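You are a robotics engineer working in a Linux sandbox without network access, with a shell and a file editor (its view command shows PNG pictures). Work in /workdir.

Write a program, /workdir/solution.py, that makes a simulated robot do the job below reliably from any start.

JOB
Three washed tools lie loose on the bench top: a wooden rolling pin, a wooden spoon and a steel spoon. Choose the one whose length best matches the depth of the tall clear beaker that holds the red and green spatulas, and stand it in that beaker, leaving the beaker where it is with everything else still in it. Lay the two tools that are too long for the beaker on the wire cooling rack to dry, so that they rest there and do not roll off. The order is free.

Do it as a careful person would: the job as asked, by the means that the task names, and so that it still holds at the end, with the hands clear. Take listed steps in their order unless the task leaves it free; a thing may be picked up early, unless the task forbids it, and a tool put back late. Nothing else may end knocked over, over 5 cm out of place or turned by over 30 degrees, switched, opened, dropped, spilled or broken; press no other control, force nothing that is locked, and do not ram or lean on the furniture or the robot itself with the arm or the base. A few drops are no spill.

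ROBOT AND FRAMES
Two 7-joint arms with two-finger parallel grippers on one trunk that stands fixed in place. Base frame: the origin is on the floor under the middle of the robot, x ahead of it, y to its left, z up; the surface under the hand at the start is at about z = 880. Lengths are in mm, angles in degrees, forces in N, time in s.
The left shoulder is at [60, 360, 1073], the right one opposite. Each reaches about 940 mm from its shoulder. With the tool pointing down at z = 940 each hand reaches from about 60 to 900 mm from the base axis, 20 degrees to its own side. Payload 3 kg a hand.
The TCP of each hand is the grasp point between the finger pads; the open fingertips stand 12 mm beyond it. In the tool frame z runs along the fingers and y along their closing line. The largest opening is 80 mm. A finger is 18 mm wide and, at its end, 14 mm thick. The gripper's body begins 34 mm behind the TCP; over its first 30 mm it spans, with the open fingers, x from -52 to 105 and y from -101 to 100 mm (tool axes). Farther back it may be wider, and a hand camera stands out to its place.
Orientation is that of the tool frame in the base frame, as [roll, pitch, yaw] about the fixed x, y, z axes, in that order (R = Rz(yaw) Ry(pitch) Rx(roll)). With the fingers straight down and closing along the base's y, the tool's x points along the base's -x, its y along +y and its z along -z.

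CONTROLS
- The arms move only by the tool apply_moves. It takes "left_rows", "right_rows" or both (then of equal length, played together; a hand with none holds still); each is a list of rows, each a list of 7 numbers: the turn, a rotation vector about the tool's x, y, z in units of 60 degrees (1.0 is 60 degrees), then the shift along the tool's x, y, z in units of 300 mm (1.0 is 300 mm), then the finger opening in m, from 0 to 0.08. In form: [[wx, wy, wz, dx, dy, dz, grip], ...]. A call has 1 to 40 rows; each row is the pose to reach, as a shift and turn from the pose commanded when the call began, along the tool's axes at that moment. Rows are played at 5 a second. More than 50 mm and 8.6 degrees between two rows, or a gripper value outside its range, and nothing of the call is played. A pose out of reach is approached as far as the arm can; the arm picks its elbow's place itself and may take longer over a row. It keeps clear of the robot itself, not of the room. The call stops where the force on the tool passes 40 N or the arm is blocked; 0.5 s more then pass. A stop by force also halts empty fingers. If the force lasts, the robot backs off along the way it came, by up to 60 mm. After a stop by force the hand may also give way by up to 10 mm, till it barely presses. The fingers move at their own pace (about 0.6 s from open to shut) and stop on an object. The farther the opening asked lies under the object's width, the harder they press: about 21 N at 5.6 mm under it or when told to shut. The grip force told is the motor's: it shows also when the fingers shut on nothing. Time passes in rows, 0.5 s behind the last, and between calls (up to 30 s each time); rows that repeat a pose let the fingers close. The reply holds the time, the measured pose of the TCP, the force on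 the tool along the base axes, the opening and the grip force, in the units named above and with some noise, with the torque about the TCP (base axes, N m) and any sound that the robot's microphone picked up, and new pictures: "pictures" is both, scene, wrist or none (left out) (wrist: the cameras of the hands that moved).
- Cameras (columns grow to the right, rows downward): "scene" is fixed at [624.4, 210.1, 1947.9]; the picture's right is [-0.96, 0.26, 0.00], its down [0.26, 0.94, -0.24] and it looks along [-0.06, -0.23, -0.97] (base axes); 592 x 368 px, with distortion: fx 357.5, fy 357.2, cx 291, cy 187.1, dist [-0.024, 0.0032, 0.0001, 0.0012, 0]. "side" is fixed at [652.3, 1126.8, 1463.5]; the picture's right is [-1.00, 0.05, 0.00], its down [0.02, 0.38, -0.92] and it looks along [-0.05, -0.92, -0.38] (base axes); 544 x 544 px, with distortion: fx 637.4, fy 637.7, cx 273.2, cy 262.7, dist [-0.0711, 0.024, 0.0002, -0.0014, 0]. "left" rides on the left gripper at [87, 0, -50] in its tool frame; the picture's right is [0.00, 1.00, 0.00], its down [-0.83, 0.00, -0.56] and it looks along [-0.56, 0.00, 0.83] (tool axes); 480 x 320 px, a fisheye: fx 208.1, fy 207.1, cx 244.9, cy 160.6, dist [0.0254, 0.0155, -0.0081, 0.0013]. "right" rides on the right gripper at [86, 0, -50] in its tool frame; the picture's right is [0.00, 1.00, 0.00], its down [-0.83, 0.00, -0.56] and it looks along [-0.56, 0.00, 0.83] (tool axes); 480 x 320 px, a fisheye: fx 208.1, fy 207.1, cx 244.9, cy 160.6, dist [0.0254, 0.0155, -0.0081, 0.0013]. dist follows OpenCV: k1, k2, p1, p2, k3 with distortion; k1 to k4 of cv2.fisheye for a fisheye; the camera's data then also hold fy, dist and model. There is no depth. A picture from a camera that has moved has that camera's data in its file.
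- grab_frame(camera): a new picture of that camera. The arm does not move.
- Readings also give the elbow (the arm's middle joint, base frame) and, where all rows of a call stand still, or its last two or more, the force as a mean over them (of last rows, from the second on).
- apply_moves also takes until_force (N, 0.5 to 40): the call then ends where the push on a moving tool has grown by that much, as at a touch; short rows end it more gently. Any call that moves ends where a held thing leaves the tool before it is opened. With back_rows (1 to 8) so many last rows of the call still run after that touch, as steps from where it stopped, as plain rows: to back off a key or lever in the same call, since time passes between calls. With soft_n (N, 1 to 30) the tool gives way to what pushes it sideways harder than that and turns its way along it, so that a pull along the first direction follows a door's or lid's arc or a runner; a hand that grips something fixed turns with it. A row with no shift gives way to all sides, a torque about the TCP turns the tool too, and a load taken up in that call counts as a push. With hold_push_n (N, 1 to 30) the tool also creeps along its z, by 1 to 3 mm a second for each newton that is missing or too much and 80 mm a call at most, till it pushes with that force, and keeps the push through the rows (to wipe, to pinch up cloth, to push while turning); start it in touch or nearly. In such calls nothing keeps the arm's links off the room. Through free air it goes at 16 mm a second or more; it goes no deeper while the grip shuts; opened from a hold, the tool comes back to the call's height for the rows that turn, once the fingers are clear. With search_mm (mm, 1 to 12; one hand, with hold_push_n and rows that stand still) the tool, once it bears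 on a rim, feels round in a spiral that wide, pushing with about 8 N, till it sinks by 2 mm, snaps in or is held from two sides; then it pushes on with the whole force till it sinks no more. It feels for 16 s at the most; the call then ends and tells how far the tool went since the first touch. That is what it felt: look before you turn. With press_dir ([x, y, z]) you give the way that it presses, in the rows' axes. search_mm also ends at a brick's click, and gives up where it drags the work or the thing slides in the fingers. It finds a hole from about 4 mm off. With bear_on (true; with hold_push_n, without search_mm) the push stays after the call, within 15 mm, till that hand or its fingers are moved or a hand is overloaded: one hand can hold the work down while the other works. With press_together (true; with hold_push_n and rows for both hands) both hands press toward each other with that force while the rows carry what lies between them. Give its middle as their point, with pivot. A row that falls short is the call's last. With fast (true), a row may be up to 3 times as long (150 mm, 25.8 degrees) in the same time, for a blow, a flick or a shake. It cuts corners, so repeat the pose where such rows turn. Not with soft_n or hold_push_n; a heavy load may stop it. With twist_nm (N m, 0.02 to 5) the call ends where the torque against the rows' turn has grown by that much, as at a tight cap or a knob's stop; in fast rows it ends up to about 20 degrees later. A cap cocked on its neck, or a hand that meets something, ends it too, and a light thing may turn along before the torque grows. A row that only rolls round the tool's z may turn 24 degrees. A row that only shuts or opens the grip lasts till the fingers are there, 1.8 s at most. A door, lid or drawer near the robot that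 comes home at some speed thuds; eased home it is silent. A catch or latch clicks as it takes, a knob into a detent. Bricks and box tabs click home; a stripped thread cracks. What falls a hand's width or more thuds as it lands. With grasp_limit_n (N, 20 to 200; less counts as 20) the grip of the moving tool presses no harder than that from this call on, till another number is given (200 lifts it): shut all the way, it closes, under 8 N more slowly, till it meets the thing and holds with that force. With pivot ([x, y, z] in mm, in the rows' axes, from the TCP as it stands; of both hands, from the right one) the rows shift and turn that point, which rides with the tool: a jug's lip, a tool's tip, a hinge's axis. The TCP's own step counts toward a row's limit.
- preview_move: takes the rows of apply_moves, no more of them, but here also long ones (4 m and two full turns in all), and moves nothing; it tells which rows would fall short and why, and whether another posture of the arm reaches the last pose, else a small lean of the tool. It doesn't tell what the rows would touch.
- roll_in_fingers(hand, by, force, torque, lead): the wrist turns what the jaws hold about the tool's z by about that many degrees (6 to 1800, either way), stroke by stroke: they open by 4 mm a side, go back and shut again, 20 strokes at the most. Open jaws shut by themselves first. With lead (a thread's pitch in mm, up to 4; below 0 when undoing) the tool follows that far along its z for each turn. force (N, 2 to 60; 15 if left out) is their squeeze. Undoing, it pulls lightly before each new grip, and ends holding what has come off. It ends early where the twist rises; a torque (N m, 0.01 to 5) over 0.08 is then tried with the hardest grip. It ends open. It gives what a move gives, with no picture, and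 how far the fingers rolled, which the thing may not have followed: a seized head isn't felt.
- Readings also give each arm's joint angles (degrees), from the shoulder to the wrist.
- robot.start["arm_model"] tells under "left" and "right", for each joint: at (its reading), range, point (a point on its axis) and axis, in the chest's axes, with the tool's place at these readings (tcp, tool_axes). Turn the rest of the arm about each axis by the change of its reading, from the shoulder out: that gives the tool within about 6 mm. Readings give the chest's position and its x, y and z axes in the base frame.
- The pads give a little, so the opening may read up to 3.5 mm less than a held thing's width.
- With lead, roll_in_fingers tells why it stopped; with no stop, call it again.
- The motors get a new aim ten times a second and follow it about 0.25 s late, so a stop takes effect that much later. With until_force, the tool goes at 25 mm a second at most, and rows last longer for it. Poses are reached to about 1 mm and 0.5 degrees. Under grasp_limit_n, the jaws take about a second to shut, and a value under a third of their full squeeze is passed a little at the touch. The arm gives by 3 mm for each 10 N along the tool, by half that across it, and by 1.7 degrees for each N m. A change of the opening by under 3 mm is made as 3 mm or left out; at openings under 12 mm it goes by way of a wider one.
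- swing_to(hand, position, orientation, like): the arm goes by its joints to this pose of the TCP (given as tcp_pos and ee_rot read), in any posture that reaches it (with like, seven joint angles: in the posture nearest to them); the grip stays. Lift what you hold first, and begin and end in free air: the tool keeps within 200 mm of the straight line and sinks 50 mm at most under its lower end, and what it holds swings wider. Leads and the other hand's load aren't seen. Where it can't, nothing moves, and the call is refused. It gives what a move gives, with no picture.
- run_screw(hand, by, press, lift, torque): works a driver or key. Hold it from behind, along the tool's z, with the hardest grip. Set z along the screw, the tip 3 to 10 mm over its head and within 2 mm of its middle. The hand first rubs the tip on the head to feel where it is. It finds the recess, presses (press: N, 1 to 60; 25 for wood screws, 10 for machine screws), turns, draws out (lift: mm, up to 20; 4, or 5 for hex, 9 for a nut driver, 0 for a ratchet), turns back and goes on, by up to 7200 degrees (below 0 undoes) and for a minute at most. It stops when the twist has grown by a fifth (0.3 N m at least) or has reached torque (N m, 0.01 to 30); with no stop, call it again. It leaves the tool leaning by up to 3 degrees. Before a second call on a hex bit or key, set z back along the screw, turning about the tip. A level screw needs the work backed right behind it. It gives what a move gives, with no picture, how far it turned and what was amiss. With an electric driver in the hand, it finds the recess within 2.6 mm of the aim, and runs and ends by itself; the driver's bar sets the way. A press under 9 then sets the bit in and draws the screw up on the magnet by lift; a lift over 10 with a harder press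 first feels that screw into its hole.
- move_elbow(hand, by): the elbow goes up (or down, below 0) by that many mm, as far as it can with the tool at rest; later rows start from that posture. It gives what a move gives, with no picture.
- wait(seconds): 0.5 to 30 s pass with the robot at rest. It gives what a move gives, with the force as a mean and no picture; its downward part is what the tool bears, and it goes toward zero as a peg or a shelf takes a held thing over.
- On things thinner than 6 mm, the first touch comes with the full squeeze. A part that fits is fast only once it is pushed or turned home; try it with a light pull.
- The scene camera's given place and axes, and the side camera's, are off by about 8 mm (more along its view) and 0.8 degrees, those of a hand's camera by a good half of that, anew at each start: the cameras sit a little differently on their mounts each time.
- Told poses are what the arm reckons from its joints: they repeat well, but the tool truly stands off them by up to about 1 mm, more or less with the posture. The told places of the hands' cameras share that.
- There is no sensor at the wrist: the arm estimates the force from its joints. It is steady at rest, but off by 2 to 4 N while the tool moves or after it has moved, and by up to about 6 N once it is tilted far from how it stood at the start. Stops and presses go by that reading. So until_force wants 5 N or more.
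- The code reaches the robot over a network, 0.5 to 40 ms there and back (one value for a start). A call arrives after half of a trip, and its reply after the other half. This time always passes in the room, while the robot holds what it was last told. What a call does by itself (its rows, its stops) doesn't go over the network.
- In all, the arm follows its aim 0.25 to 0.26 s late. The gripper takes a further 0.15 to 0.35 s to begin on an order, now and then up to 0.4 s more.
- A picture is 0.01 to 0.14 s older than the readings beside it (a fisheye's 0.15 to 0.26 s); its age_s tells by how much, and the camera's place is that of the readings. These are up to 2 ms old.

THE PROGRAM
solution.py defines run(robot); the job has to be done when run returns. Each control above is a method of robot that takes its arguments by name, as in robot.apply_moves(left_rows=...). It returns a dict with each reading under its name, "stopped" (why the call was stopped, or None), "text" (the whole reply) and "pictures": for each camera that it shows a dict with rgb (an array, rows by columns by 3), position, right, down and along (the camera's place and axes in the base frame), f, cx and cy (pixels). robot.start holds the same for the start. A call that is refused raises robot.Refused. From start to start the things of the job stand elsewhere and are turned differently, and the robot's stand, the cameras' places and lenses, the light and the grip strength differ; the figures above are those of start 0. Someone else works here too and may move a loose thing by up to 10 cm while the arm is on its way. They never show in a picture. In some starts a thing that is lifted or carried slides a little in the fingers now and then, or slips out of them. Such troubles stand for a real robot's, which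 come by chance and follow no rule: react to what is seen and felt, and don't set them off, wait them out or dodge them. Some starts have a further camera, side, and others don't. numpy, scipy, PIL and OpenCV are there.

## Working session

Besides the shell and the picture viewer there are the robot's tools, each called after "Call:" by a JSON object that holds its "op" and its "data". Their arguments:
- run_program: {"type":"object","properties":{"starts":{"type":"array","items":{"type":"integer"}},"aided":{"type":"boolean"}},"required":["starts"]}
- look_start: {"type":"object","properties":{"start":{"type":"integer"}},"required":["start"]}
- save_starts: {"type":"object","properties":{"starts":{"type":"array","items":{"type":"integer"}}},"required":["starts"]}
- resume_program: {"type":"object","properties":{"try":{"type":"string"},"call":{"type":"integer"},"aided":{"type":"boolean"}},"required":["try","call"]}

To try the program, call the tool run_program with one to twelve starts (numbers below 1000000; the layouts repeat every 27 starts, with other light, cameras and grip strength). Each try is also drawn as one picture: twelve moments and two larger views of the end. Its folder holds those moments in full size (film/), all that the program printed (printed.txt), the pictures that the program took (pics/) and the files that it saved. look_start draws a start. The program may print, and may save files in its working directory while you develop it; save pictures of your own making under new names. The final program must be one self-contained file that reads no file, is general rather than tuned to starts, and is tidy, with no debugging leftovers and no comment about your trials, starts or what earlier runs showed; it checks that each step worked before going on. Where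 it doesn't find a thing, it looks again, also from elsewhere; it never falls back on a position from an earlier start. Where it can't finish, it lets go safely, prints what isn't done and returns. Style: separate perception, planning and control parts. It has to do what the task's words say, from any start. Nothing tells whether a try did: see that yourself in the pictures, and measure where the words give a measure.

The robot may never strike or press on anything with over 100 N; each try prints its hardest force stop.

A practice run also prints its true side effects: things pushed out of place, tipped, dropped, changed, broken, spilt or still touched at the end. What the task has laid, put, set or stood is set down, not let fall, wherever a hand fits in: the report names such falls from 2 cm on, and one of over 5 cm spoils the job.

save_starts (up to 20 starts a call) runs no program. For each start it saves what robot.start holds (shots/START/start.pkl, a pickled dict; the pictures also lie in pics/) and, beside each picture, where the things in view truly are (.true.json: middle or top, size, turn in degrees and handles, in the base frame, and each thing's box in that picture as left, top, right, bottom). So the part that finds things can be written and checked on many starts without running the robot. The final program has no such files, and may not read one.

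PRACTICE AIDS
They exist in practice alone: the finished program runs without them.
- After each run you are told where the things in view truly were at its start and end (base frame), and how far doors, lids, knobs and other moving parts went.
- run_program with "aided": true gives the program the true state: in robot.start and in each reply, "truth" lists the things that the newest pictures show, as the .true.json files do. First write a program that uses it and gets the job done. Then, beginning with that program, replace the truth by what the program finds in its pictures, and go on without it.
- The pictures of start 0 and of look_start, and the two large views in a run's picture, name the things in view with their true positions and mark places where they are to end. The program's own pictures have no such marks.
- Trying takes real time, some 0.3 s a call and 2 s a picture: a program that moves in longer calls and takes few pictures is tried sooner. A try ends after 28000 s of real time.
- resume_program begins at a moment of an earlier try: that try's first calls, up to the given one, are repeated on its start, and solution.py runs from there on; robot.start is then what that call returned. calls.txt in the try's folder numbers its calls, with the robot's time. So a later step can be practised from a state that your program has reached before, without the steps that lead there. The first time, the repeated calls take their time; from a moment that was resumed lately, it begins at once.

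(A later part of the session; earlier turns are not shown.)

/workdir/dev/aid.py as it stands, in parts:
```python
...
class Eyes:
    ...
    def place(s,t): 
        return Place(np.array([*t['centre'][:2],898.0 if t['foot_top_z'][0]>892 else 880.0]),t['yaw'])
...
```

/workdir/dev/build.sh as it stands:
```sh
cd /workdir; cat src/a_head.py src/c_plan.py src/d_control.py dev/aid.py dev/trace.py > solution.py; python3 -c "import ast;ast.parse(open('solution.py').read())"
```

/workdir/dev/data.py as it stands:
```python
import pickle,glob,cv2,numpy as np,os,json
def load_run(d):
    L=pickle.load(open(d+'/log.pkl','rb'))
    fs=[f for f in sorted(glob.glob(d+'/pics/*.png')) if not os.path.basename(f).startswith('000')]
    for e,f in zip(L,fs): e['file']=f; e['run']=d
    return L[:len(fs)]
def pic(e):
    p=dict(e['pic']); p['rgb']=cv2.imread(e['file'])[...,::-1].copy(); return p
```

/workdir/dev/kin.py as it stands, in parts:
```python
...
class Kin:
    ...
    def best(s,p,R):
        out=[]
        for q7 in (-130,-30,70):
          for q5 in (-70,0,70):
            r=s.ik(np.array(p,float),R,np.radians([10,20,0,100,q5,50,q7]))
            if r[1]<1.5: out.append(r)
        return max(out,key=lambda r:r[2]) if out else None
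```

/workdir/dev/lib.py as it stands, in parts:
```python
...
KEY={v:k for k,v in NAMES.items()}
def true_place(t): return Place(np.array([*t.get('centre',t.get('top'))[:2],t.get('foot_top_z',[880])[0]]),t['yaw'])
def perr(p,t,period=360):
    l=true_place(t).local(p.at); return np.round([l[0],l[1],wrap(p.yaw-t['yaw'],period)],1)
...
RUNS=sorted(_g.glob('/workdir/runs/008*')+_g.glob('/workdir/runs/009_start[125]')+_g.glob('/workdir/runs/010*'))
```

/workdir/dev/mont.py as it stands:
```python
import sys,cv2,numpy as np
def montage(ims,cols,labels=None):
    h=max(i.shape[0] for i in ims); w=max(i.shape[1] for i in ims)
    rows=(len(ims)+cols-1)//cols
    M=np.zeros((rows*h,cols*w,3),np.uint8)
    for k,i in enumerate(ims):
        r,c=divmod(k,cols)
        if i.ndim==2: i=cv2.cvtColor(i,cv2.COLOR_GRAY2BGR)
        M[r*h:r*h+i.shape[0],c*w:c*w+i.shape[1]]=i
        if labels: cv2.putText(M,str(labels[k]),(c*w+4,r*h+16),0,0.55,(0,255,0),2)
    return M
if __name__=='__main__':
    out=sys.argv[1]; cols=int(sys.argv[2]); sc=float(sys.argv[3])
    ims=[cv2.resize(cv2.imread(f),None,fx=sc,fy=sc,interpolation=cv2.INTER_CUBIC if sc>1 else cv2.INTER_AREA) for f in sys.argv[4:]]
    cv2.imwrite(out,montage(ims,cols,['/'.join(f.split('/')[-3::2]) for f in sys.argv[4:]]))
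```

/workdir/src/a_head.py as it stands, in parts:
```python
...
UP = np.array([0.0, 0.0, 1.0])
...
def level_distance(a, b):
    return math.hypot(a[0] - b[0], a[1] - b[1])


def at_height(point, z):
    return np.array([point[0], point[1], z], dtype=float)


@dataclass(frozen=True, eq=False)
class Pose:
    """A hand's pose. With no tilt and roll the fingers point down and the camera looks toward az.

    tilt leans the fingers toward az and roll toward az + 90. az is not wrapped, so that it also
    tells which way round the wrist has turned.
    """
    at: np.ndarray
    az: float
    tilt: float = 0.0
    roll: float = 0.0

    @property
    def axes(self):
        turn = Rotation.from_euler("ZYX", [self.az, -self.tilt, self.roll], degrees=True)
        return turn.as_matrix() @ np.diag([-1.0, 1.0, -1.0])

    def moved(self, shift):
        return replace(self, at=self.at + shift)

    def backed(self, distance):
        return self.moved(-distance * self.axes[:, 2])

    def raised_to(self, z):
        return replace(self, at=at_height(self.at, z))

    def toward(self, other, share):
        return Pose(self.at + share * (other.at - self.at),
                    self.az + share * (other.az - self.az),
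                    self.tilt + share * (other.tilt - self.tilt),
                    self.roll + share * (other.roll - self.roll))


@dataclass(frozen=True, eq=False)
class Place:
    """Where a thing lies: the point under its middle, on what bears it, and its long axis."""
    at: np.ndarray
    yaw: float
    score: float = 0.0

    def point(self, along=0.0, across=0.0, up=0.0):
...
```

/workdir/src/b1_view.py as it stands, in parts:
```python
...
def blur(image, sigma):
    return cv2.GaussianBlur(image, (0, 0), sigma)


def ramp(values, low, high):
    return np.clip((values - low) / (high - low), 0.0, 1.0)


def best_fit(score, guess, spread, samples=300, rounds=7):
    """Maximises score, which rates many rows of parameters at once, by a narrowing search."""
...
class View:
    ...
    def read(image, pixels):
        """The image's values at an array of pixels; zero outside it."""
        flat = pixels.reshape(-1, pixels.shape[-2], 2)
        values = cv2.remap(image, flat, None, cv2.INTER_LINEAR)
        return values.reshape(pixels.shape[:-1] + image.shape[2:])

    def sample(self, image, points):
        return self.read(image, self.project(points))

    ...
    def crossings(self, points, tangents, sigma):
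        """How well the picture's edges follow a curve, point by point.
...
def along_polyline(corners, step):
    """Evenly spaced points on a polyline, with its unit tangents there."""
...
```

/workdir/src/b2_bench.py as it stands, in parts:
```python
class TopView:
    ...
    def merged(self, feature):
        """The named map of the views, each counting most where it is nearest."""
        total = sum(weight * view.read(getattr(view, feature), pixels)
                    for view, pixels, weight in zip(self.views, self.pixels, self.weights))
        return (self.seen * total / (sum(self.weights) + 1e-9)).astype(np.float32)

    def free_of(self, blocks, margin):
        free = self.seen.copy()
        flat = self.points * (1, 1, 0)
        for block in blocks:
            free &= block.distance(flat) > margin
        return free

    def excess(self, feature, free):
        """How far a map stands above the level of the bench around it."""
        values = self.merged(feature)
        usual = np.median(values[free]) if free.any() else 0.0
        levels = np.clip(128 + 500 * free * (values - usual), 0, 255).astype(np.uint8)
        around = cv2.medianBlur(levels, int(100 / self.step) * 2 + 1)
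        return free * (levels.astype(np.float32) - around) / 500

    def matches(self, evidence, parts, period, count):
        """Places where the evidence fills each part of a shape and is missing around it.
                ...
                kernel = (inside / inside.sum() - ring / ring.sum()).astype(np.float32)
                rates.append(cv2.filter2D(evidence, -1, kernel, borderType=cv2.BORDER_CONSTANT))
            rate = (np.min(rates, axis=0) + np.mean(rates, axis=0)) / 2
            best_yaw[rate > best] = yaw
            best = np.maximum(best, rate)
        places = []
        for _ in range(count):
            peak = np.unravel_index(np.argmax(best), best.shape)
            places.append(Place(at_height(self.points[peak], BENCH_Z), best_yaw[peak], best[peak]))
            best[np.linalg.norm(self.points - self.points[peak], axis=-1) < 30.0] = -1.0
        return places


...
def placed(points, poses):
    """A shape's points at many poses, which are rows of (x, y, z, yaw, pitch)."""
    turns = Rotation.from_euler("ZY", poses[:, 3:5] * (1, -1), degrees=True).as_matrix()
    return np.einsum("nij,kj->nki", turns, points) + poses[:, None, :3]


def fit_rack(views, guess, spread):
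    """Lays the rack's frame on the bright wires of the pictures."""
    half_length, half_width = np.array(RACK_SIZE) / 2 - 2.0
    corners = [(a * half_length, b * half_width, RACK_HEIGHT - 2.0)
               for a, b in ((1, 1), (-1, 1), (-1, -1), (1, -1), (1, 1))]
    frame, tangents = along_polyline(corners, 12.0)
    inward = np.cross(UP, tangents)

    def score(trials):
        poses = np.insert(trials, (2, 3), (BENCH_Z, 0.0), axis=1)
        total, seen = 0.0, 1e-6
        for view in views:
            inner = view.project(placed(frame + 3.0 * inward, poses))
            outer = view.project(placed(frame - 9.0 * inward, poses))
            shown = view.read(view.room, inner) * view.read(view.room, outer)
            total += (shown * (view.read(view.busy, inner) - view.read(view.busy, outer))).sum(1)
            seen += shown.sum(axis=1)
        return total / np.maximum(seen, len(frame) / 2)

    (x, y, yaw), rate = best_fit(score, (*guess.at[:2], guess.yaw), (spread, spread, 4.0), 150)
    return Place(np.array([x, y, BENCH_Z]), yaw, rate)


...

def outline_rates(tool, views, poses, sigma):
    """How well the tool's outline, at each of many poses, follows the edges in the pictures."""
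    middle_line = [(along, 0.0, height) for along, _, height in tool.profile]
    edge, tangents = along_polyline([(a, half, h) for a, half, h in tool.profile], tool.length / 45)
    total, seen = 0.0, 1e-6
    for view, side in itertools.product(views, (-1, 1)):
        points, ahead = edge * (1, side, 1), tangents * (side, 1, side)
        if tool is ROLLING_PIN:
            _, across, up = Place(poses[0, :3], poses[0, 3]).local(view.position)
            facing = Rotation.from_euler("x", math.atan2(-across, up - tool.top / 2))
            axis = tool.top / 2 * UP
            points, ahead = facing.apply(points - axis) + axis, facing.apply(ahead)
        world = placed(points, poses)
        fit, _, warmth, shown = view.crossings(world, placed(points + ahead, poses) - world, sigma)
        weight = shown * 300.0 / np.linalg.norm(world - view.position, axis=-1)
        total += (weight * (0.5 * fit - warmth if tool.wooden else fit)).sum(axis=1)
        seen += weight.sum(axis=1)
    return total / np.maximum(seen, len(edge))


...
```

View /tmp/m.png

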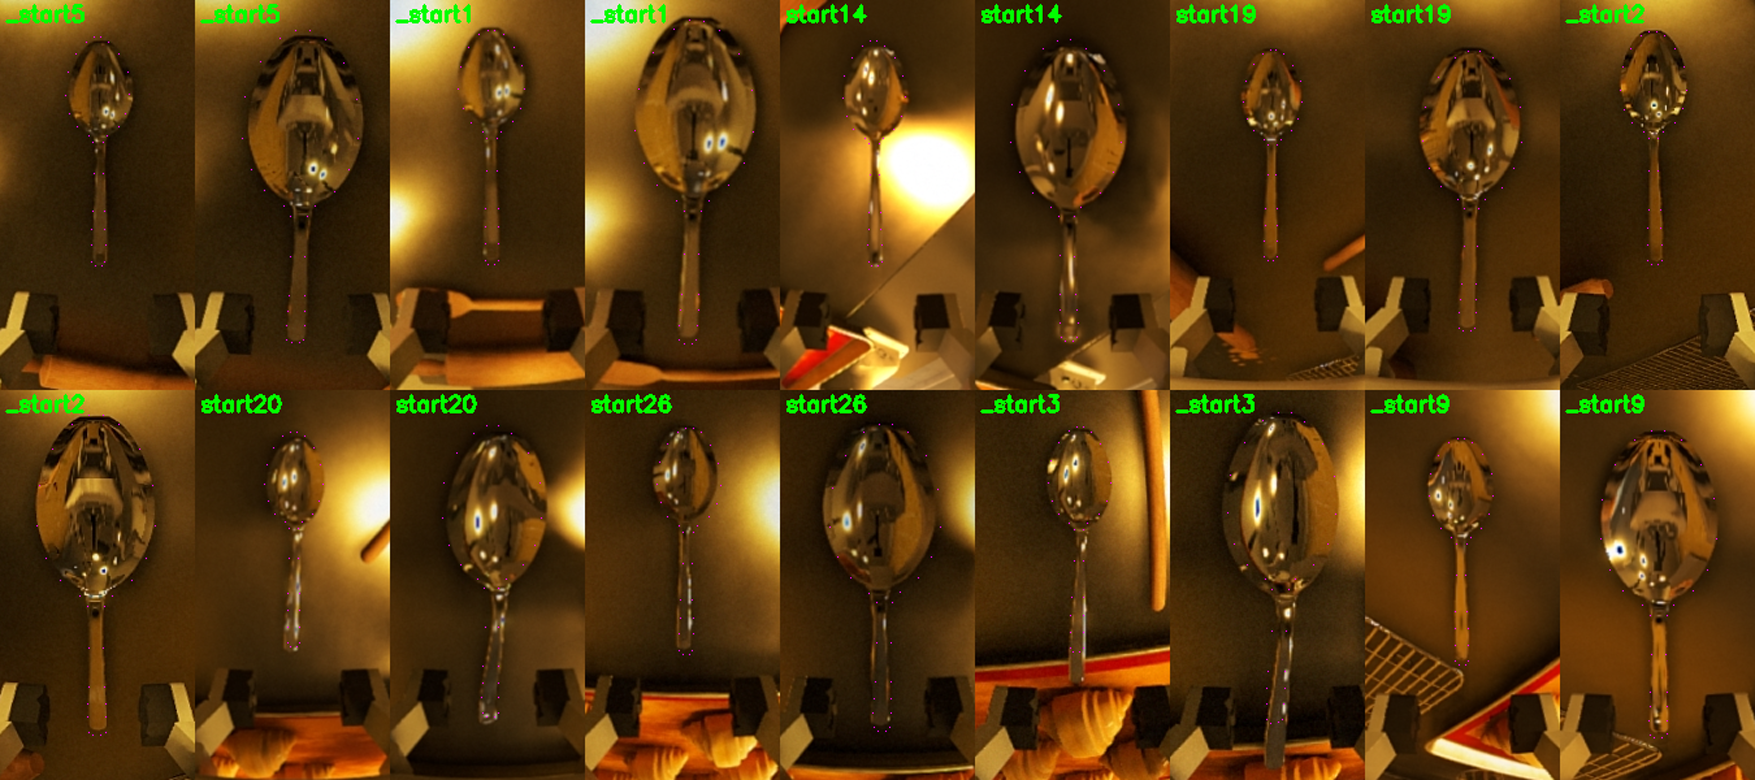

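```bash
cd /workdir && python3 - <<'EOF'
s=open('src/a_head.py').read()
a=s.index('@dataclass(frozen=True, eq=False)\nclass Place'); b=s.index('@dataclass(frozen=True, eq=False)\nclass Beaker')
s=s[:a]+'''@dataclass(frozen=True, eq=False)
class Place:
    """How a thing lies: the point under its middle, its long axis and how well it was seen."""
    at: np.ndarray
    yaw: float
    pitch: float = 0.0
    upturned: bool = False
    score: float = 0.0

    @cached_property
    def axes(self):
        return Rotation.from_euler("ZY", [self.yaw, -self.pitch], degrees=True).as_matrix()

    def point(self, along=0.0, across=0.0, up=0.0):
        return self.world((along, across, up))

    def local(self, points):
        """Points of the base frame as (along, across, up)."""
        return (np.asarray(points) - self.at) @ self.axes

    def world(self, points):
        return np.asarray(points) @ self.axes.T + self.at


@dataclass(frozen=True, eq=False)
class Tool:
    """A washed tool.

    Its profile has rows of (place along it, half width, height of that edge); joints are the
    rows at which its handles and its body or bowl meet.
    """
    name: str
    profile: tuple
    joints: tuple
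    wooden: bool
    top: float
    grip_places: tuple
    grip_widths: tuple
    opening: float

    @property
    def length(self):
        return self.profile[-1][0] - self.profile[0][0]

    def rows(self, upturned=False):
        rows = np.array(self.profile, dtype=float)
        if upturned:
            rows[:, 2] = self.top - rows[:, 2]
        return rows

    def parts(self, upturned=False):
        cuts = (0, *self.joints, len(self.profile) - 1)
        return [self.rows(upturned)[a:b + 1] for a, b in zip(cuts, cuts[1:])]

    def section(self, along, upturned=False):
        """Half width and height at these places along the tool."""
        places, halves, heights = self.rows(upturned).T
        return np.interp(along, places, halves), np.interp(along, places, heights)


ROLLING_PIN = Tool(
    "rolling pin",
    ((-210, 7, 27.5), (-202, 11, 27.5), (-165, 12, 27.5), (-133, 10, 27.5), (-130, 26, 27.5),
     (-120, 27.5, 27.5), (120, 27.5, 27.5), (130, 26, 27.5), (133, 10, 27.5), (165, 12, 27.5),
     (202, 11, 27.5), (210, 7, 27.5)),
    joints=(4, 7), wooden=True, top=55.0, grip_places=(0.0,), grip_widths=(49.0, 60.0),
    opening=80.0)
WOODEN_SPOON = Tool(
    "wooden spoon",
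    ((-149.5, 3, 6.5), (-145, 6.5, 6.5), (70, 6, 7), (80, 9, 9), (90, 18, 11), (102, 23, 12),
     (114, 24, 12), (128, 21.5, 12), (140, 15, 12), (149.5, 4, 12)),
    joints=(3,), wooden=True, top=16.0, grip_places=(15.0, -15.0, 45.0, -45.0),
    grip_widths=(7.0, 17.0), opening=40.0)
STEEL_SPOON = Tool(
    "steel spoon",
    ((-94.5, 3, 4), (-90, 6, 3.5), (-70, 6, 3), (-50, 5.3, 5), (-30, 4.5, 8), (5, 3.2, 13),
     (29, 3.2, 15), (33, 6, 14), (39, 13, 13), (48, 17.5, 13), (60, 19.5, 13), (74, 17.5, 14),
     (85, 12.5, 15), (92, 6.5, 16), (94.5, 2, 16)),
    joints=(6,), wooden=False, top=18.0, grip_places=(5.5,), grip_widths=(1.5, 12.0),
    opening=34.0)
TOOLS = (STEEL_SPOON, WOODEN_SPOON, ROLLING_PIN)


'''+s[b:]
open('src/a_head.py','w').write(s)
s=open('src/b2_bench.py').read()
s=s.replace('best_yaw[peak], best[peak]))','best_yaw[peak],\n                                score=best[peak]))').replace('BENCH_Z]), yaw, rate)','BENCH_Z]), yaw, score=rate)')
a=s.index('def outline_rates')
s=s[:a]+'''def outline_rates(tool, upturned, views, poses, sigma):
    """How well the tool's outline, at each of many poses, follows the edges in the pictures."""
    pieces = [along_polyline(part, tool.length / 45) for part in tool.parts(upturned)]
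    edge, tangents = (np.concatenate(arrays) for arrays in zip(*pieces))
    members = np.repeat(np.eye(len(pieces)), [len(points) for points, _ in pieces], axis=0)
    total, seen = 0.0, 0.0
    for view, side in itertools.product(views, (-1, 1)):
        points, ahead = edge * (1, side, 1), tangents * (side, 1, side)
        if tool is ROLLING_PIN:
            _, across, up = Place(poses[0, :3], poses[0, 3]).local(view.position)
            facing = Rotation.from_euler("x", math.atan2(-across, up - tool.top / 2))
            axis = tool.top / 2 * UP
            points, ahead = facing.apply(points - axis) + axis, facing.apply(ahead)
        world = placed(points, poses)
        fit, _, warmth, shown = view.crossings(world, placed(points + ahead, poses) - world, sigma)
        weight = shown * (300.0 / np.linalg.norm(world - view.position, axis=-1)) ** 2
        total += (weight * (0.3 * fit - 0.7 * warmth if tool.wooden else fit)) @ members
        seen += weight @ members
    rates = total / np.maximum(seen, 0.4 * members.sum(axis=0))
    return 0.7 * rates.mean(axis=1) + 0.3 * rates.min(axis=1)


def fit_tool(tool, views, guess, spread, rise=0.0):
    """Lays the tool's outline on the pictures, near a guess; with rise, also at other heights."""
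    fits = []
    for upturned in (False,) if tool.wooden else (False, True):
        pose = np.array([*guess.at, guess.yaw, guess.pitch])
        reach = np.array([spread, spread, rise, 4.0, rise / 2])
        for sigma, share, samples in ((2.0, 1.0, 200), (0.9, 0.35, 120)):
            pose, rate = best_fit(lambda poses: outline_rates(tool, upturned, views, poses, sigma),
                                  pose, share * reach, samples, 6 if rise else 3)
        fits.append(Place(pose[:3], pose[3], pose[4], upturned, rate))
    return max(fits, key=lambda place: place.score)


def tool_guesses(tool, top, blocks, count):
    free = top.free_of(blocks, 6.0)
    if tool.wooden:
        evidence = ramp(top.excess("warmth", free), 0.015, 0.07)
    else:
        evidence = free * top.merged("busy")
    parts = [part[:, :2] for part in tool.parts()]
    return top.matches(evidence.astype(np.float32), parts, 180.0 if tool is ROLLING_PIN else 360.0, count)
'''
open('src/b2_bench.py','w').write(s)
EOF
cat > /tmp/t5.py <<'EOF'
exec(open('/workdir/dev/lib.py').read())
R={t:[] for t in TOOLS}
rng=np.random.default_rng(1)
for d in RUNS:
    L=load_run(d)
    lines=sorted({e['line'] for e in L if e['tag']=='pick'})
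    for i,e in enumerate(L):
        if e['tag']=='pick' and e['line']==lines[1] and L[i-1]['line']==lines[0]:
            tool=[t for t in TOOLS if t.name==e['tool']][0]; t=e['T'][KEY[tool]]; t0=L[i-1]['T'][KEY[tool]]
            if level_distance(t['centre'],t0['centre'])>1.5: continue
            V=[view(L[i-1],L),view(e,L)]; p=true_place(t)
            g=Place(at_height(p.at+rng.uniform(-5,5,3),880),p.yaw+rng.uniform(-2,2))
            tt=time.time()
            a=fit_tool(tool,V[:1],g,8.0); b=fit_tool(tool,V,a,6.0); c=fit_tool(tool,V,a,8.0,14.0)
            per=180 if tool is ROLLING_PIN else 360
            R[tool].append([*perr(a,t,per),a.score,*perr(b,t,per),b.score,*perr(c,t,per),c.score,c.at[2]-880,c.pitch,c.upturned,t['foot_top_z'][0]-880,t['foot_top_z'][1]-880,t['tilt'],int(d.split('start')[1])])
np.set_printoptions(linewidth=200,suppress=True,precision=2)
pickle.dump({t.name:R[t] for t in TOOLS},open('/tmp/R.pkl','wb'))
for t in TOOLS:
    A=np.array(R[t]); print(t.name,len(A)); print(A.mean(0)[:14]); print(A.std(0)[:14]); print(A.min(0)[:14]); print(A.max(0)[:14])
for r in R[STEEL_SPOON]: print(' '.join('%.1f'%x if k not in(3,7,11) else '%.2f |'%x for k,x in enumerate(r)))
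print(time.time()-tt)
EOF
python3 /tmp/t5.py
```

```text
steel spoon 51
[ 2.36 -0.61  0.15  0.55  1.97 -0.44  0.06  0.54  1.92 -0.7   0.01  0.57 -2.6   1.  ]
[1.81 2.18 1.18 0.07 1.49 1.23 1.34 0.1  2.5  1.42 1.51 0.1  4.63 2.78]
[ -0.8   -8.9   -3.4    0.35  -1.4   -5.4   -3.9    0.36  -3.    -5.2   -3.8    0.37 -17.01  -5.82]
[ 8.1   5.1   3.2   0.68  4.6   2.    4.7   0.69 11.6   1.9   4.1   0.72  8.17  8.55]
wooden spoon 14
[ -3.5    0.28   0.19   0.64 -11.41   0.28   0.23   0.68 -11.26   0.41   0.18   0.72  -8.26   3.57]
[6.89 1.37 0.41 0.03 3.21 1.21 0.3  0.03 2.47 1.36 0.43 0.04 6.71 3.94]
[-16.5   -2.3   -0.5    0.58 -17.2   -1.9   -0.4    0.62 -17.3   -2.3   -0.7    0.66 -14.97  -6.06]
[ 4.2   2.3   0.8   0.7  -8.6   1.9   0.6   0.74 -9.1   2.4   0.8   0.78  8.71  8.55]
rolling pin 17
[-0.09  0.42 -0.45  0.54 -0.61  0.26 -0.31  0.5  -0.6   0.08 -0.22  0.56  7.28 -2.04]
[2.01 1.16 0.47 0.02 1.52 1.06 0.49 0.02 2.28 0.89 0.45 0.02 2.36 2.23]
[-4.1  -3.   -1.2   0.49 -3.9  -1.3  -1.3   0.46 -3.9  -1.9  -0.8   0.53  3.57 -5.28]
[ 3.5   2.3   0.5   0.58  2.8   2.5   0.7   0.52  4.1   1.9   0.7   0.6  10.68  1.23]
3.9 -0.8 1.2 0.60 | 3.6 -1.6 1.0 0.47 | -0.1 -0.4 2.0 0.54 | -7.1 1.2 1.0 -5.0 23.0 14.0 0.0
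4.8 -0.2 -0.7 0.55 | 4.0 -0.1 -1.3 0.51 | 4.1 -1.0 -0.8 0.53 | -6.6 4.4 0.0 -6.0 24.0 17.0 1.0
5.2 0.5 -0.2 0.56 | 3.5 0.0 -0.3 0.65 | 3.6 0.1 -0.4 0.66 | -1.1 1.2 0.0 0.0 18.0 0.0 1.0
4.6 -0.8 -1.0 0.57 | 3.9 0.7 -0.1 0.63 | 3.6 0.5 0.0 0.64 | 1.4 8.5 1.0 0.0 18.0 0.0 1.0
4.6 1.5 0.1 0.56 | 2.9 0.6 -0.1 0.62 | 3.1 0.6 -0.1 0.64 | -1.4 0.7 0.0 0.0 18.0 0.0 1.0
4.4 0.6 0.9 0.46 | 4.3 0.7 0.1 0.45 | -1.3 -5.2 -1.0 0.47 | -17.0 1.1 0.0 -5.0 23.0 14.0 1.0
5.1 -0.2 0.1 0.55 | 0.9 -0.3 -0.4 0.48 | 0.6 -2.3 -3.8 0.50 | -3.7 -0.5 1.0 -6.0 24.0 17.0 1.0
5.4 1.3 0.3 0.52 | 3.6 0.7 -0.2 0.62 | 3.3 0.6 -0.3 0.61 | 1.6 -2.3 0.0 0.0 18.0 0.0 1.0
1.4 -7.0 3.1 0.56 | 3.1 0.3 -0.3 0.65 | 3.5 0.2 -0.3 0.65 | -1.2 1.4 0.0 0.0 18.0 0.0 1.0
3.2 1.0 0.6 0.48 | 4.6 0.6 -0.2 0.44 | -1.9 1.0 1.8 0.52 | -13.9 -2.2 0.0 -5.0 23.0 14.0 1.0
3.4 -0.5 -1.3 0.57 | 3.8 0.5 -0.2 0.65 | 4.1 0.6 -0.2 0.66 | -0.9 1.0 0.0 0.0 18.0 0.0 1.0
4.3 -0.2 0.2 0.56 | 3.1 0.1 0.2 0.66 | 3.2 -0.1 0.3 0.67 | -1.0 1.3 0.0 0.0 18.0 0.0 1.0
0.9 -0.2 -1.3 0.54 | 3.5 0.9 -0.3 0.64 | 4.1 0.8 -0.5 0.65 | -3.6 5.5 0.0 0.0 18.0 0.0 1.0
8.1 0.7 0.7 0.38 | 2.1 -0.4 0.3 0.36 | 3.4 -0.3 0.4 0.37 | -3.6 -0.3 0.0 0.0 18.0 0.0 2.0
2.8 -0.1 0.5 0.63 | 2.3 -0.0 0.1 0.65 | 2.7 -0.1 0.3 0.71 | -3.3 2.5 0.0 0.0 18.0 0.0 2.0
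2.6 -0.2 -0.1 0.67 | 2.1 0.0 -0.2 0.65 | 2.4 -0.0 -0.3 0.69 | -3.6 2.9 0.0 -1.0 19.0 4.0 2.0
2.3 -0.4 0.4 0.68 | 1.8 -0.4 0.1 0.68 | 2.2 -0.4 0.1 0.72 | -3.3 2.9 0.0 0.0 18.0 0.0 2.0
2.2 -0.4 0.6 0.64 | 1.6 -0.2 0.6 0.64 | 1.8 -0.0 0.5 0.69 | -2.7 1.9 0.0 0.0 18.0 0.0 2.0
3.2 -0.6 0.0 0.64 | 1.8 -0.4 -0.2 0.66 | 1.9 -0.5 -0.1 0.71 | -2.1 1.3 0.0 0.0 18.0 0.0 2.0
3.7 0.1 -0.1 0.66 | 2.0 0.1 -0.1 0.65 | 2.1 0.1 -0.1 0.70 | -1.8 0.6 0.0 -1.0 19.0 4.0 2.0
2.7 -1.2 0.5 0.67 | 2.0 -0.5 0.4 0.66 | 2.2 -0.4 0.4 0.70 | -2.6 1.9 0.0 -1.0 19.0 4.0 2.0
1.9 -1.2 0.4 0.62 | 2.4 -0.3 -0.1 0.67 | 2.5 -0.2 -0.1 0.70 | -2.6 1.9 0.0 0.0 18.0 0.0 2.0
2.8 -0.2 1.4 0.56 | 1.2 -5.4 4.7 0.45 | 1.3 -4.7 4.1 0.47 | -1.4 1.1 0.0 -5.0 23.0 14.0 2.0
2.9 -2.7 -3.4 0.53 | 0.7 -2.7 -3.9 0.48 | -2.0 -2.5 -2.8 0.55 | -12.6 -3.3 0.0 -6.0 24.0 17.0 2.0
1.5 -0.1 1.5 0.51 | 1.0 -4.4 4.2 0.43 | 1.3 -4.3 4.0 0.44 | -7.2 7.1 0.0 -5.0 23.0 14.0 2.0
1.7 1.0 -0.5 0.42 | 4.2 0.4 -0.1 0.37 | 11.6 0.5 -0.8 0.44 | 3.2 1.7 1.0 0.0 18.0 0.0 5.0
0.4 -2.2 -0.4 0.57 | 0.6 -1.1 -1.3 0.45 | -1.6 -3.0 -3.5 0.50 | -9.4 1.0 1.0 -6.0 24.0 17.0 5.0
0.4 -1.6 -1.3 0.56 | 0.7 -0.8 -1.8 0.46 | 3.4 -2.2 -1.2 0.50 | -5.7 7.1 0.0 -6.0 24.0 17.0 5.0
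0.8 -1.5 -0.6 0.56 | 1.1 -1.0 -1.1 0.45 | 0.8 -2.7 -2.6 0.50 | -9.8 -0.2 0.0 -6.0 24.0 17.0 5.0
1.1 -2.0 -0.9 0.51 | -1.4 -2.4 -2.8 0.43 | -1.8 -2.8 -2.5 0.49 | -10.1 -1.6 0.0 -6.0 24.0 17.0 5.0
-0.5 -1.5 -0.3 0.63 | 0.5 -1.1 -0.6 0.69 | 0.7 -1.1 -0.4 0.70 | -2.4 2.0 0.0 0.0 18.0 0.0 5.0
1.4 -7.1 3.2 0.55 | 3.3 0.2 -0.3 0.64 | 4.0 0.3 -0.5 0.66 | -5.1 6.0 0.0 0.0 18.0 0.0 1.0
-0.8 0.6 -2.1 0.51 | 0.3 -1.0 -1.1 0.52 | 3.1 -0.8 -1.0 0.50 | 3.0 0.9 0.0 0.0 18.0 0.0 14.0
0.1 -8.9 2.9 0.35 | 2.7 -0.8 -0.4 0.39 | -3.0 -1.0 -0.1 0.44 | 6.2 -3.7 0.0 -1.0 19.0 4.0 19.0
1.7 0.7 0.2 0.57 | 3.6 0.9 0.2 0.63 | 4.3 0.7 0.4 0.62 | -1.9 2.1 0.0 -1.0 19.0 4.0 19.0
0.5 5.1 0.4 0.38 | 0.2 -0.6 0.5 0.39 | 2.0 -0.7 0.4 0.43 | -0.7 -2.0 0.0 0.0 18.0 0.0 2.0
2.6 -0.4 0.6 0.62 | 1.9 0.1 0.0 0.67 | 2.1 0.2 0.1 0.71 | -3.2 2.3 0.0 0.0 18.0 0.0 2.0
-0.5 -0.4 -1.8 0.47 | 0.2 -0.3 -1.2 0.43 | -1.9 -0.3 -1.5 0.48 | -2.3 -1.2 0.0 -6.0 24.0 17.0 20.0
4.1 3.2 -1.0 0.52 | 3.9 2.0 0.2 0.52 | 6.1 1.9 0.3 0.54 | 1.3 1.8 0.0 0.0 18.0 0.0 26.0
2.4 1.1 -0.6 0.56 | 2.2 0.0 0.6 0.54 | 3.9 0.0 0.6 0.53 | -0.6 1.0 0.0 0.0 18.0 0.0 3.0
2.4 -0.6 0.7 0.59 | 2.0 0.7 -0.1 0.49 | 4.4 -0.3 1.2 0.50 | 0.7 1.5 0.0 -1.0 19.0 4.0 3.0
0.4 -1.8 0.9 0.53 | -0.0 -0.9 1.5 0.46 | -0.5 -0.8 1.3 0.47 | 2.4 -4.8 0.0 -10.0 52.0 18.0 3.0
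1.1 -0.9 0.7 0.56 | -0.4 -0.9 1.2 0.49 | -0.1 -0.6 1.0 0.49 | 4.5 -5.8 0.0 -10.0 52.0 18.0 3.0
1.0 -0.9 0.6 0.59 | 0.1 -0.8 1.4 0.48 | -0.5 -1.1 1.8 0.51 | -2.0 0.5 0.0 -10.0 52.0 18.0 3.0
0.4 -0.5 0.5 0.55 | -0.2 -0.7 1.5 0.48 | -0.0 -0.8 1.4 0.49 | -2.0 0.7 0.0 -10.0 52.0 18.0 3.0
1.0 -1.1 1.0 0.53 | -0.3 -1.0 1.7 0.47 | -0.4 -1.0 1.8 0.50 | -2.0 1.2 0.0 -10.0 52.0 18.0 3.0
1.6 -0.8 1.0 0.56 | 0.9 -1.1 1.1 0.48 | -0.0 -1.1 1.4 0.51 | -0.9 -0.6 0.0 -10.0 52.0 18.0 3.0
0.2 -1.0 1.1 0.54 | 0.1 -1.1 1.4 0.49 | -0.0 -1.0 1.4 0.51 | -0.9 -0.2 0.0 -10.0 52.0 18.0 3.0
3.5 0.7 -0.3 0.60 | 3.1 0.4 -0.2 0.65 | 3.2 0.4 -0.3 0.67 | -1.8 1.9 0.0 0.0 18.0 0.0 9.0
1.7 0.3 -0.5 0.54 | 1.6 0.2 -0.9 0.52 | 2.2 0.0 -1.7 0.53 | 8.2 -2.9 0.0 -9.0 40.0 19.0 9.0
3.6 0.5 -0.1 0.61 | 3.6 -0.1 0.1 0.57 | 4.0 -0.4 0.5 0.58 | 0.2 0.5 0.0 0.0 18.0 0.0 9.0
0.19974541664123535
```

```bash
cd /workdir && cat > /tmp/t6.py <<'EOF'
exec(open('/workdir/dev/lib.py').read())
acc={t:[] for t in TOOLS}
for d in RUNS:
    L=load_run(d)
    lines=sorted({e['line'] for e in L if e['tag']=='pick'})
    for i,e in enumerate(L):
        if e['tag']=='pick' and e['line']==lines[1] and L[i-1]['line']==lines[0]:
            tool=[t for t in TOOLS if t.name==e['tool']][0]; t=e['T'][KEY[tool]]; t0=L[i-1]['T'][KEY[tool]]
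            if level_distance(t['centre'],t0['centre'])>1.5 or t['tilt']>5: continue
            v=view(L[i-1],L); p=Place(at_height(t['centre'],880),t['yaw'])
            h=tool.length/2+20; k=3 if tool is not ROLLING_PIN else 2
            A,B=np.meshgrid(np.arange(-h,h,1/k),np.arange(-36,36,1/k))
            P=p.world(np.stack([A,B,tool.section(A)[1]],-1))
            im=v.sample(v.rgb,P)[...,::-1].astype(np.uint8).copy()
            for a,hh,_ in tool.profile:
                for s in(-1,1): cv2.circle(im,(int((a+h)*k),int((s*hh+36)*k)),1,(255,0,255),-1)
            acc[tool].append(im)
cv2.imwrite('/tmp/m.png',montage(acc[WOODEN_SPOON][:8:2]+acc[ROLLING_PIN][:4:2],1)[:,:])
EOF
python3 /tmp/t6.py
```

```text
(no output)
```

View /tmp/m.png

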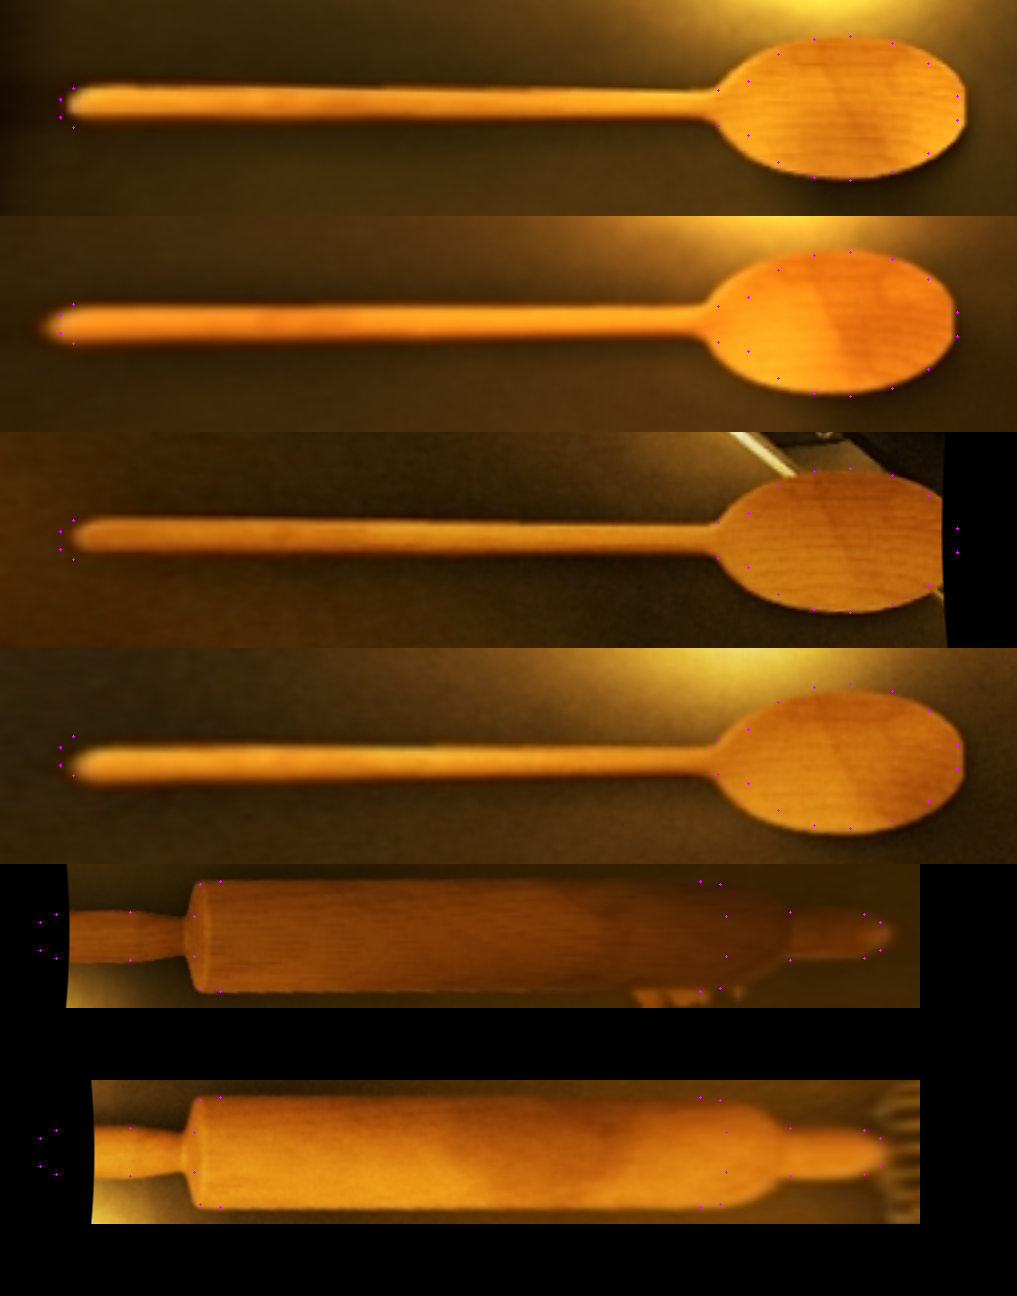

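```bash
cd /workdir && python3 - <<'EOF'
s=open('src/a_head.py').read()
s=s.replace('''((-149.5, 3, 6.5), (-145, 6.5, 6.5), (70, 6, 7), (80, 9, 9), (90, 18, 11), (102, 23, 12),
     (114, 24, 12), (128, 21.5, 12), (140, 15, 12), (149.5, 4, 12)),
    joints=(3,)''','''((-149.5, 2, 6.5), (-143, 6.2, 6.5), (64, 4.7, 7), (74, 12, 9), (84, 18, 11), (97, 22.5, 12),
     (110, 24, 12), (127, 21.5, 12), (140, 15, 12), (149.5, 5, 12)),
    joints=(2,)''')
s=s.replace("    upturned: bool = False\n","")
a=s.index('    def rows(self'); b=s.index('ROLLING_PIN = Tool')
s=s[:a]+'''    @cached_property
    def parts(self):
        cuts = (0, *self.joints, len(self.profile) - 1)
        return [np.array(self.profile[a:b + 1], dtype=float) for a, b in zip(cuts, cuts[1:])]

    def section(self, along):
        """Half width and height at these places along the tool."""
        places, halves, heights = np.array(self.profile, dtype=float).T
        return np.interp(along, places, halves), np.interp(along, places, heights)

    @cached_property
    def underside(self):
        """Points of its outline, at the height of its underside there."""
        along = np.linspace(-self.length / 2, self.length / 2, int(self.length / 14))
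        half, height = self.section(along)
        low = np.maximum(height - np.maximum(half, 4.0), 0.0)
        return np.concatenate([np.column_stack([along, side * half, low]) for side in (-1, 1)])


'''+s[b:]
open('src/a_head.py','w').write(s)
EOF
cat > /tmp/t7.py <<'EOF'
exec(open('/workdir/dev/lib.py').read())
ims=[]
for d in RUNS[3:9:2]:
    L=load_run(d)
    E=[e for e in L if e['tag']=='find_beaker']
    ims+=[cv2.imread(e['file'])[:290,40:440] for e in E]
cv2.imwrite('/tmp/m.png',montage(ims,4))
print(E[0]['T'].get('spatulas'),E[0]['T'].get('tool beaker'),E[0]['T'].get('beaker'))
EOF
python3 /tmp/t7.py
```

```text
[{'name': 'spatula', 'centre': [866.0, 335.0, 1008.0], 'size': [250.0, 50.0, 9.0], 'yaw': -60.0, 'tilt': 99, 'foot_top_z': [884.0, 1132.0]}, {'name': 'spatula', 'centre': [911.0, 270.0, 1008.0], 'size': [250.0, 50.0, 9.0], 'yaw': 122.0, 'tilt': 80, 'foot_top_z': [884.0, 1132.0]}] None {'name': 'beaker', 'top': [890.0, 303.0, 884.0], 'size': [60.0, 60.0], 'yaw': -90.0}
```

View /tmp/m.png

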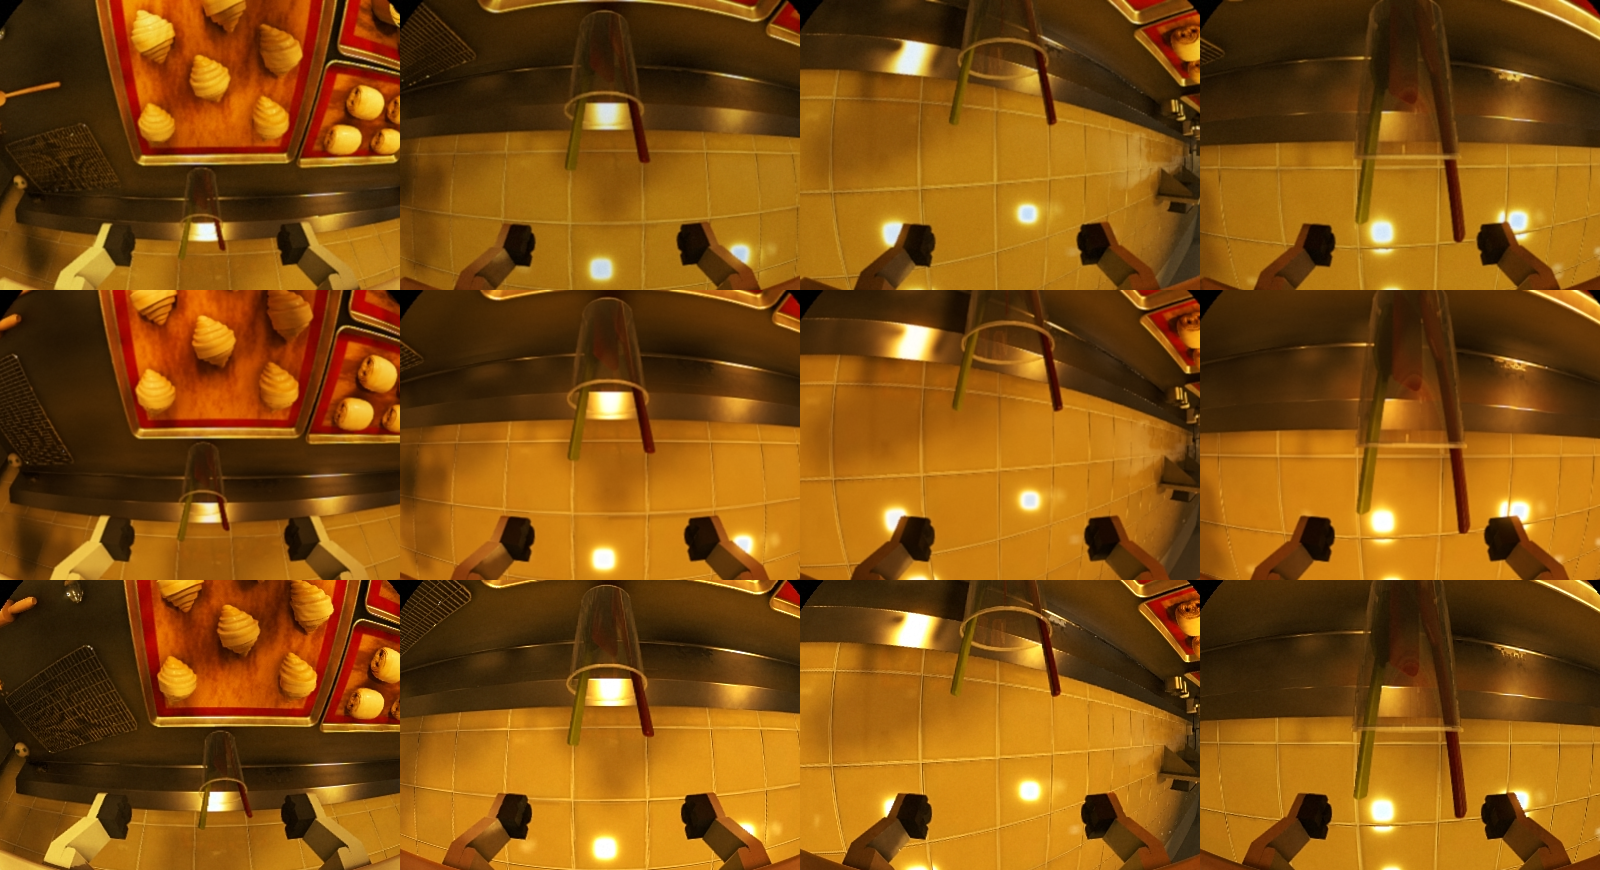

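```bash
cd /workdir && python3 - <<'EOF'
s=open('src/b1_view.py').read()
s=s.replace('''    @cached_property
    def warmth(self):''','''    @cached_property
    def red(self):
        return self.room * ramp(self.redness, 0.33, 0.5)

    @cached_property
    def green(self):
        """1 on what is greener than the light of the room, glare aside."""
        red, green = blur(self.rgb[..., 0], 0.9), blur(self.rgb[..., 1], 0.9)
        usual = np.median((green / (red + 1.0))[(self.room > 0) & (red > 30)])
        greenness = (green - usual * red) / (red + green + 40.0)
        return self.room * ramp(greenness, 0.04, 0.085) * (1 - ramp(red, 200.0, 235.0))

    @cached_property
    def warmth(self):''')
open('src/b1_view.py','w').write(s)
EOF
cat > /tmp/t8.py <<'EOF'
exec(open('/workdir/dev/lib.py').read())
ims=[]
for d in RUNS[3:11:2]:
    L=load_run(d)
    E=[L[1]]+[e for e in L if e['tag']=='find_beaker'][:3]
    for e in E:
        v=view(e,L); im=np.dstack([np.clip(v.ridges*2500,0,255)*v.room,v.green*255,v.red*255]).astype(np.uint8)
        ims.append(im[:280,60:480] if e is L[1] else im[:280,40:440])
cv2.imwrite('/tmp/m.png',cv2.resize(montage(ims,4),None,fx=.85,fy=.85,interpolation=cv2.INTER_AREA))
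EOF
python3 /tmp/t8.py
```

```text
(no output)
```

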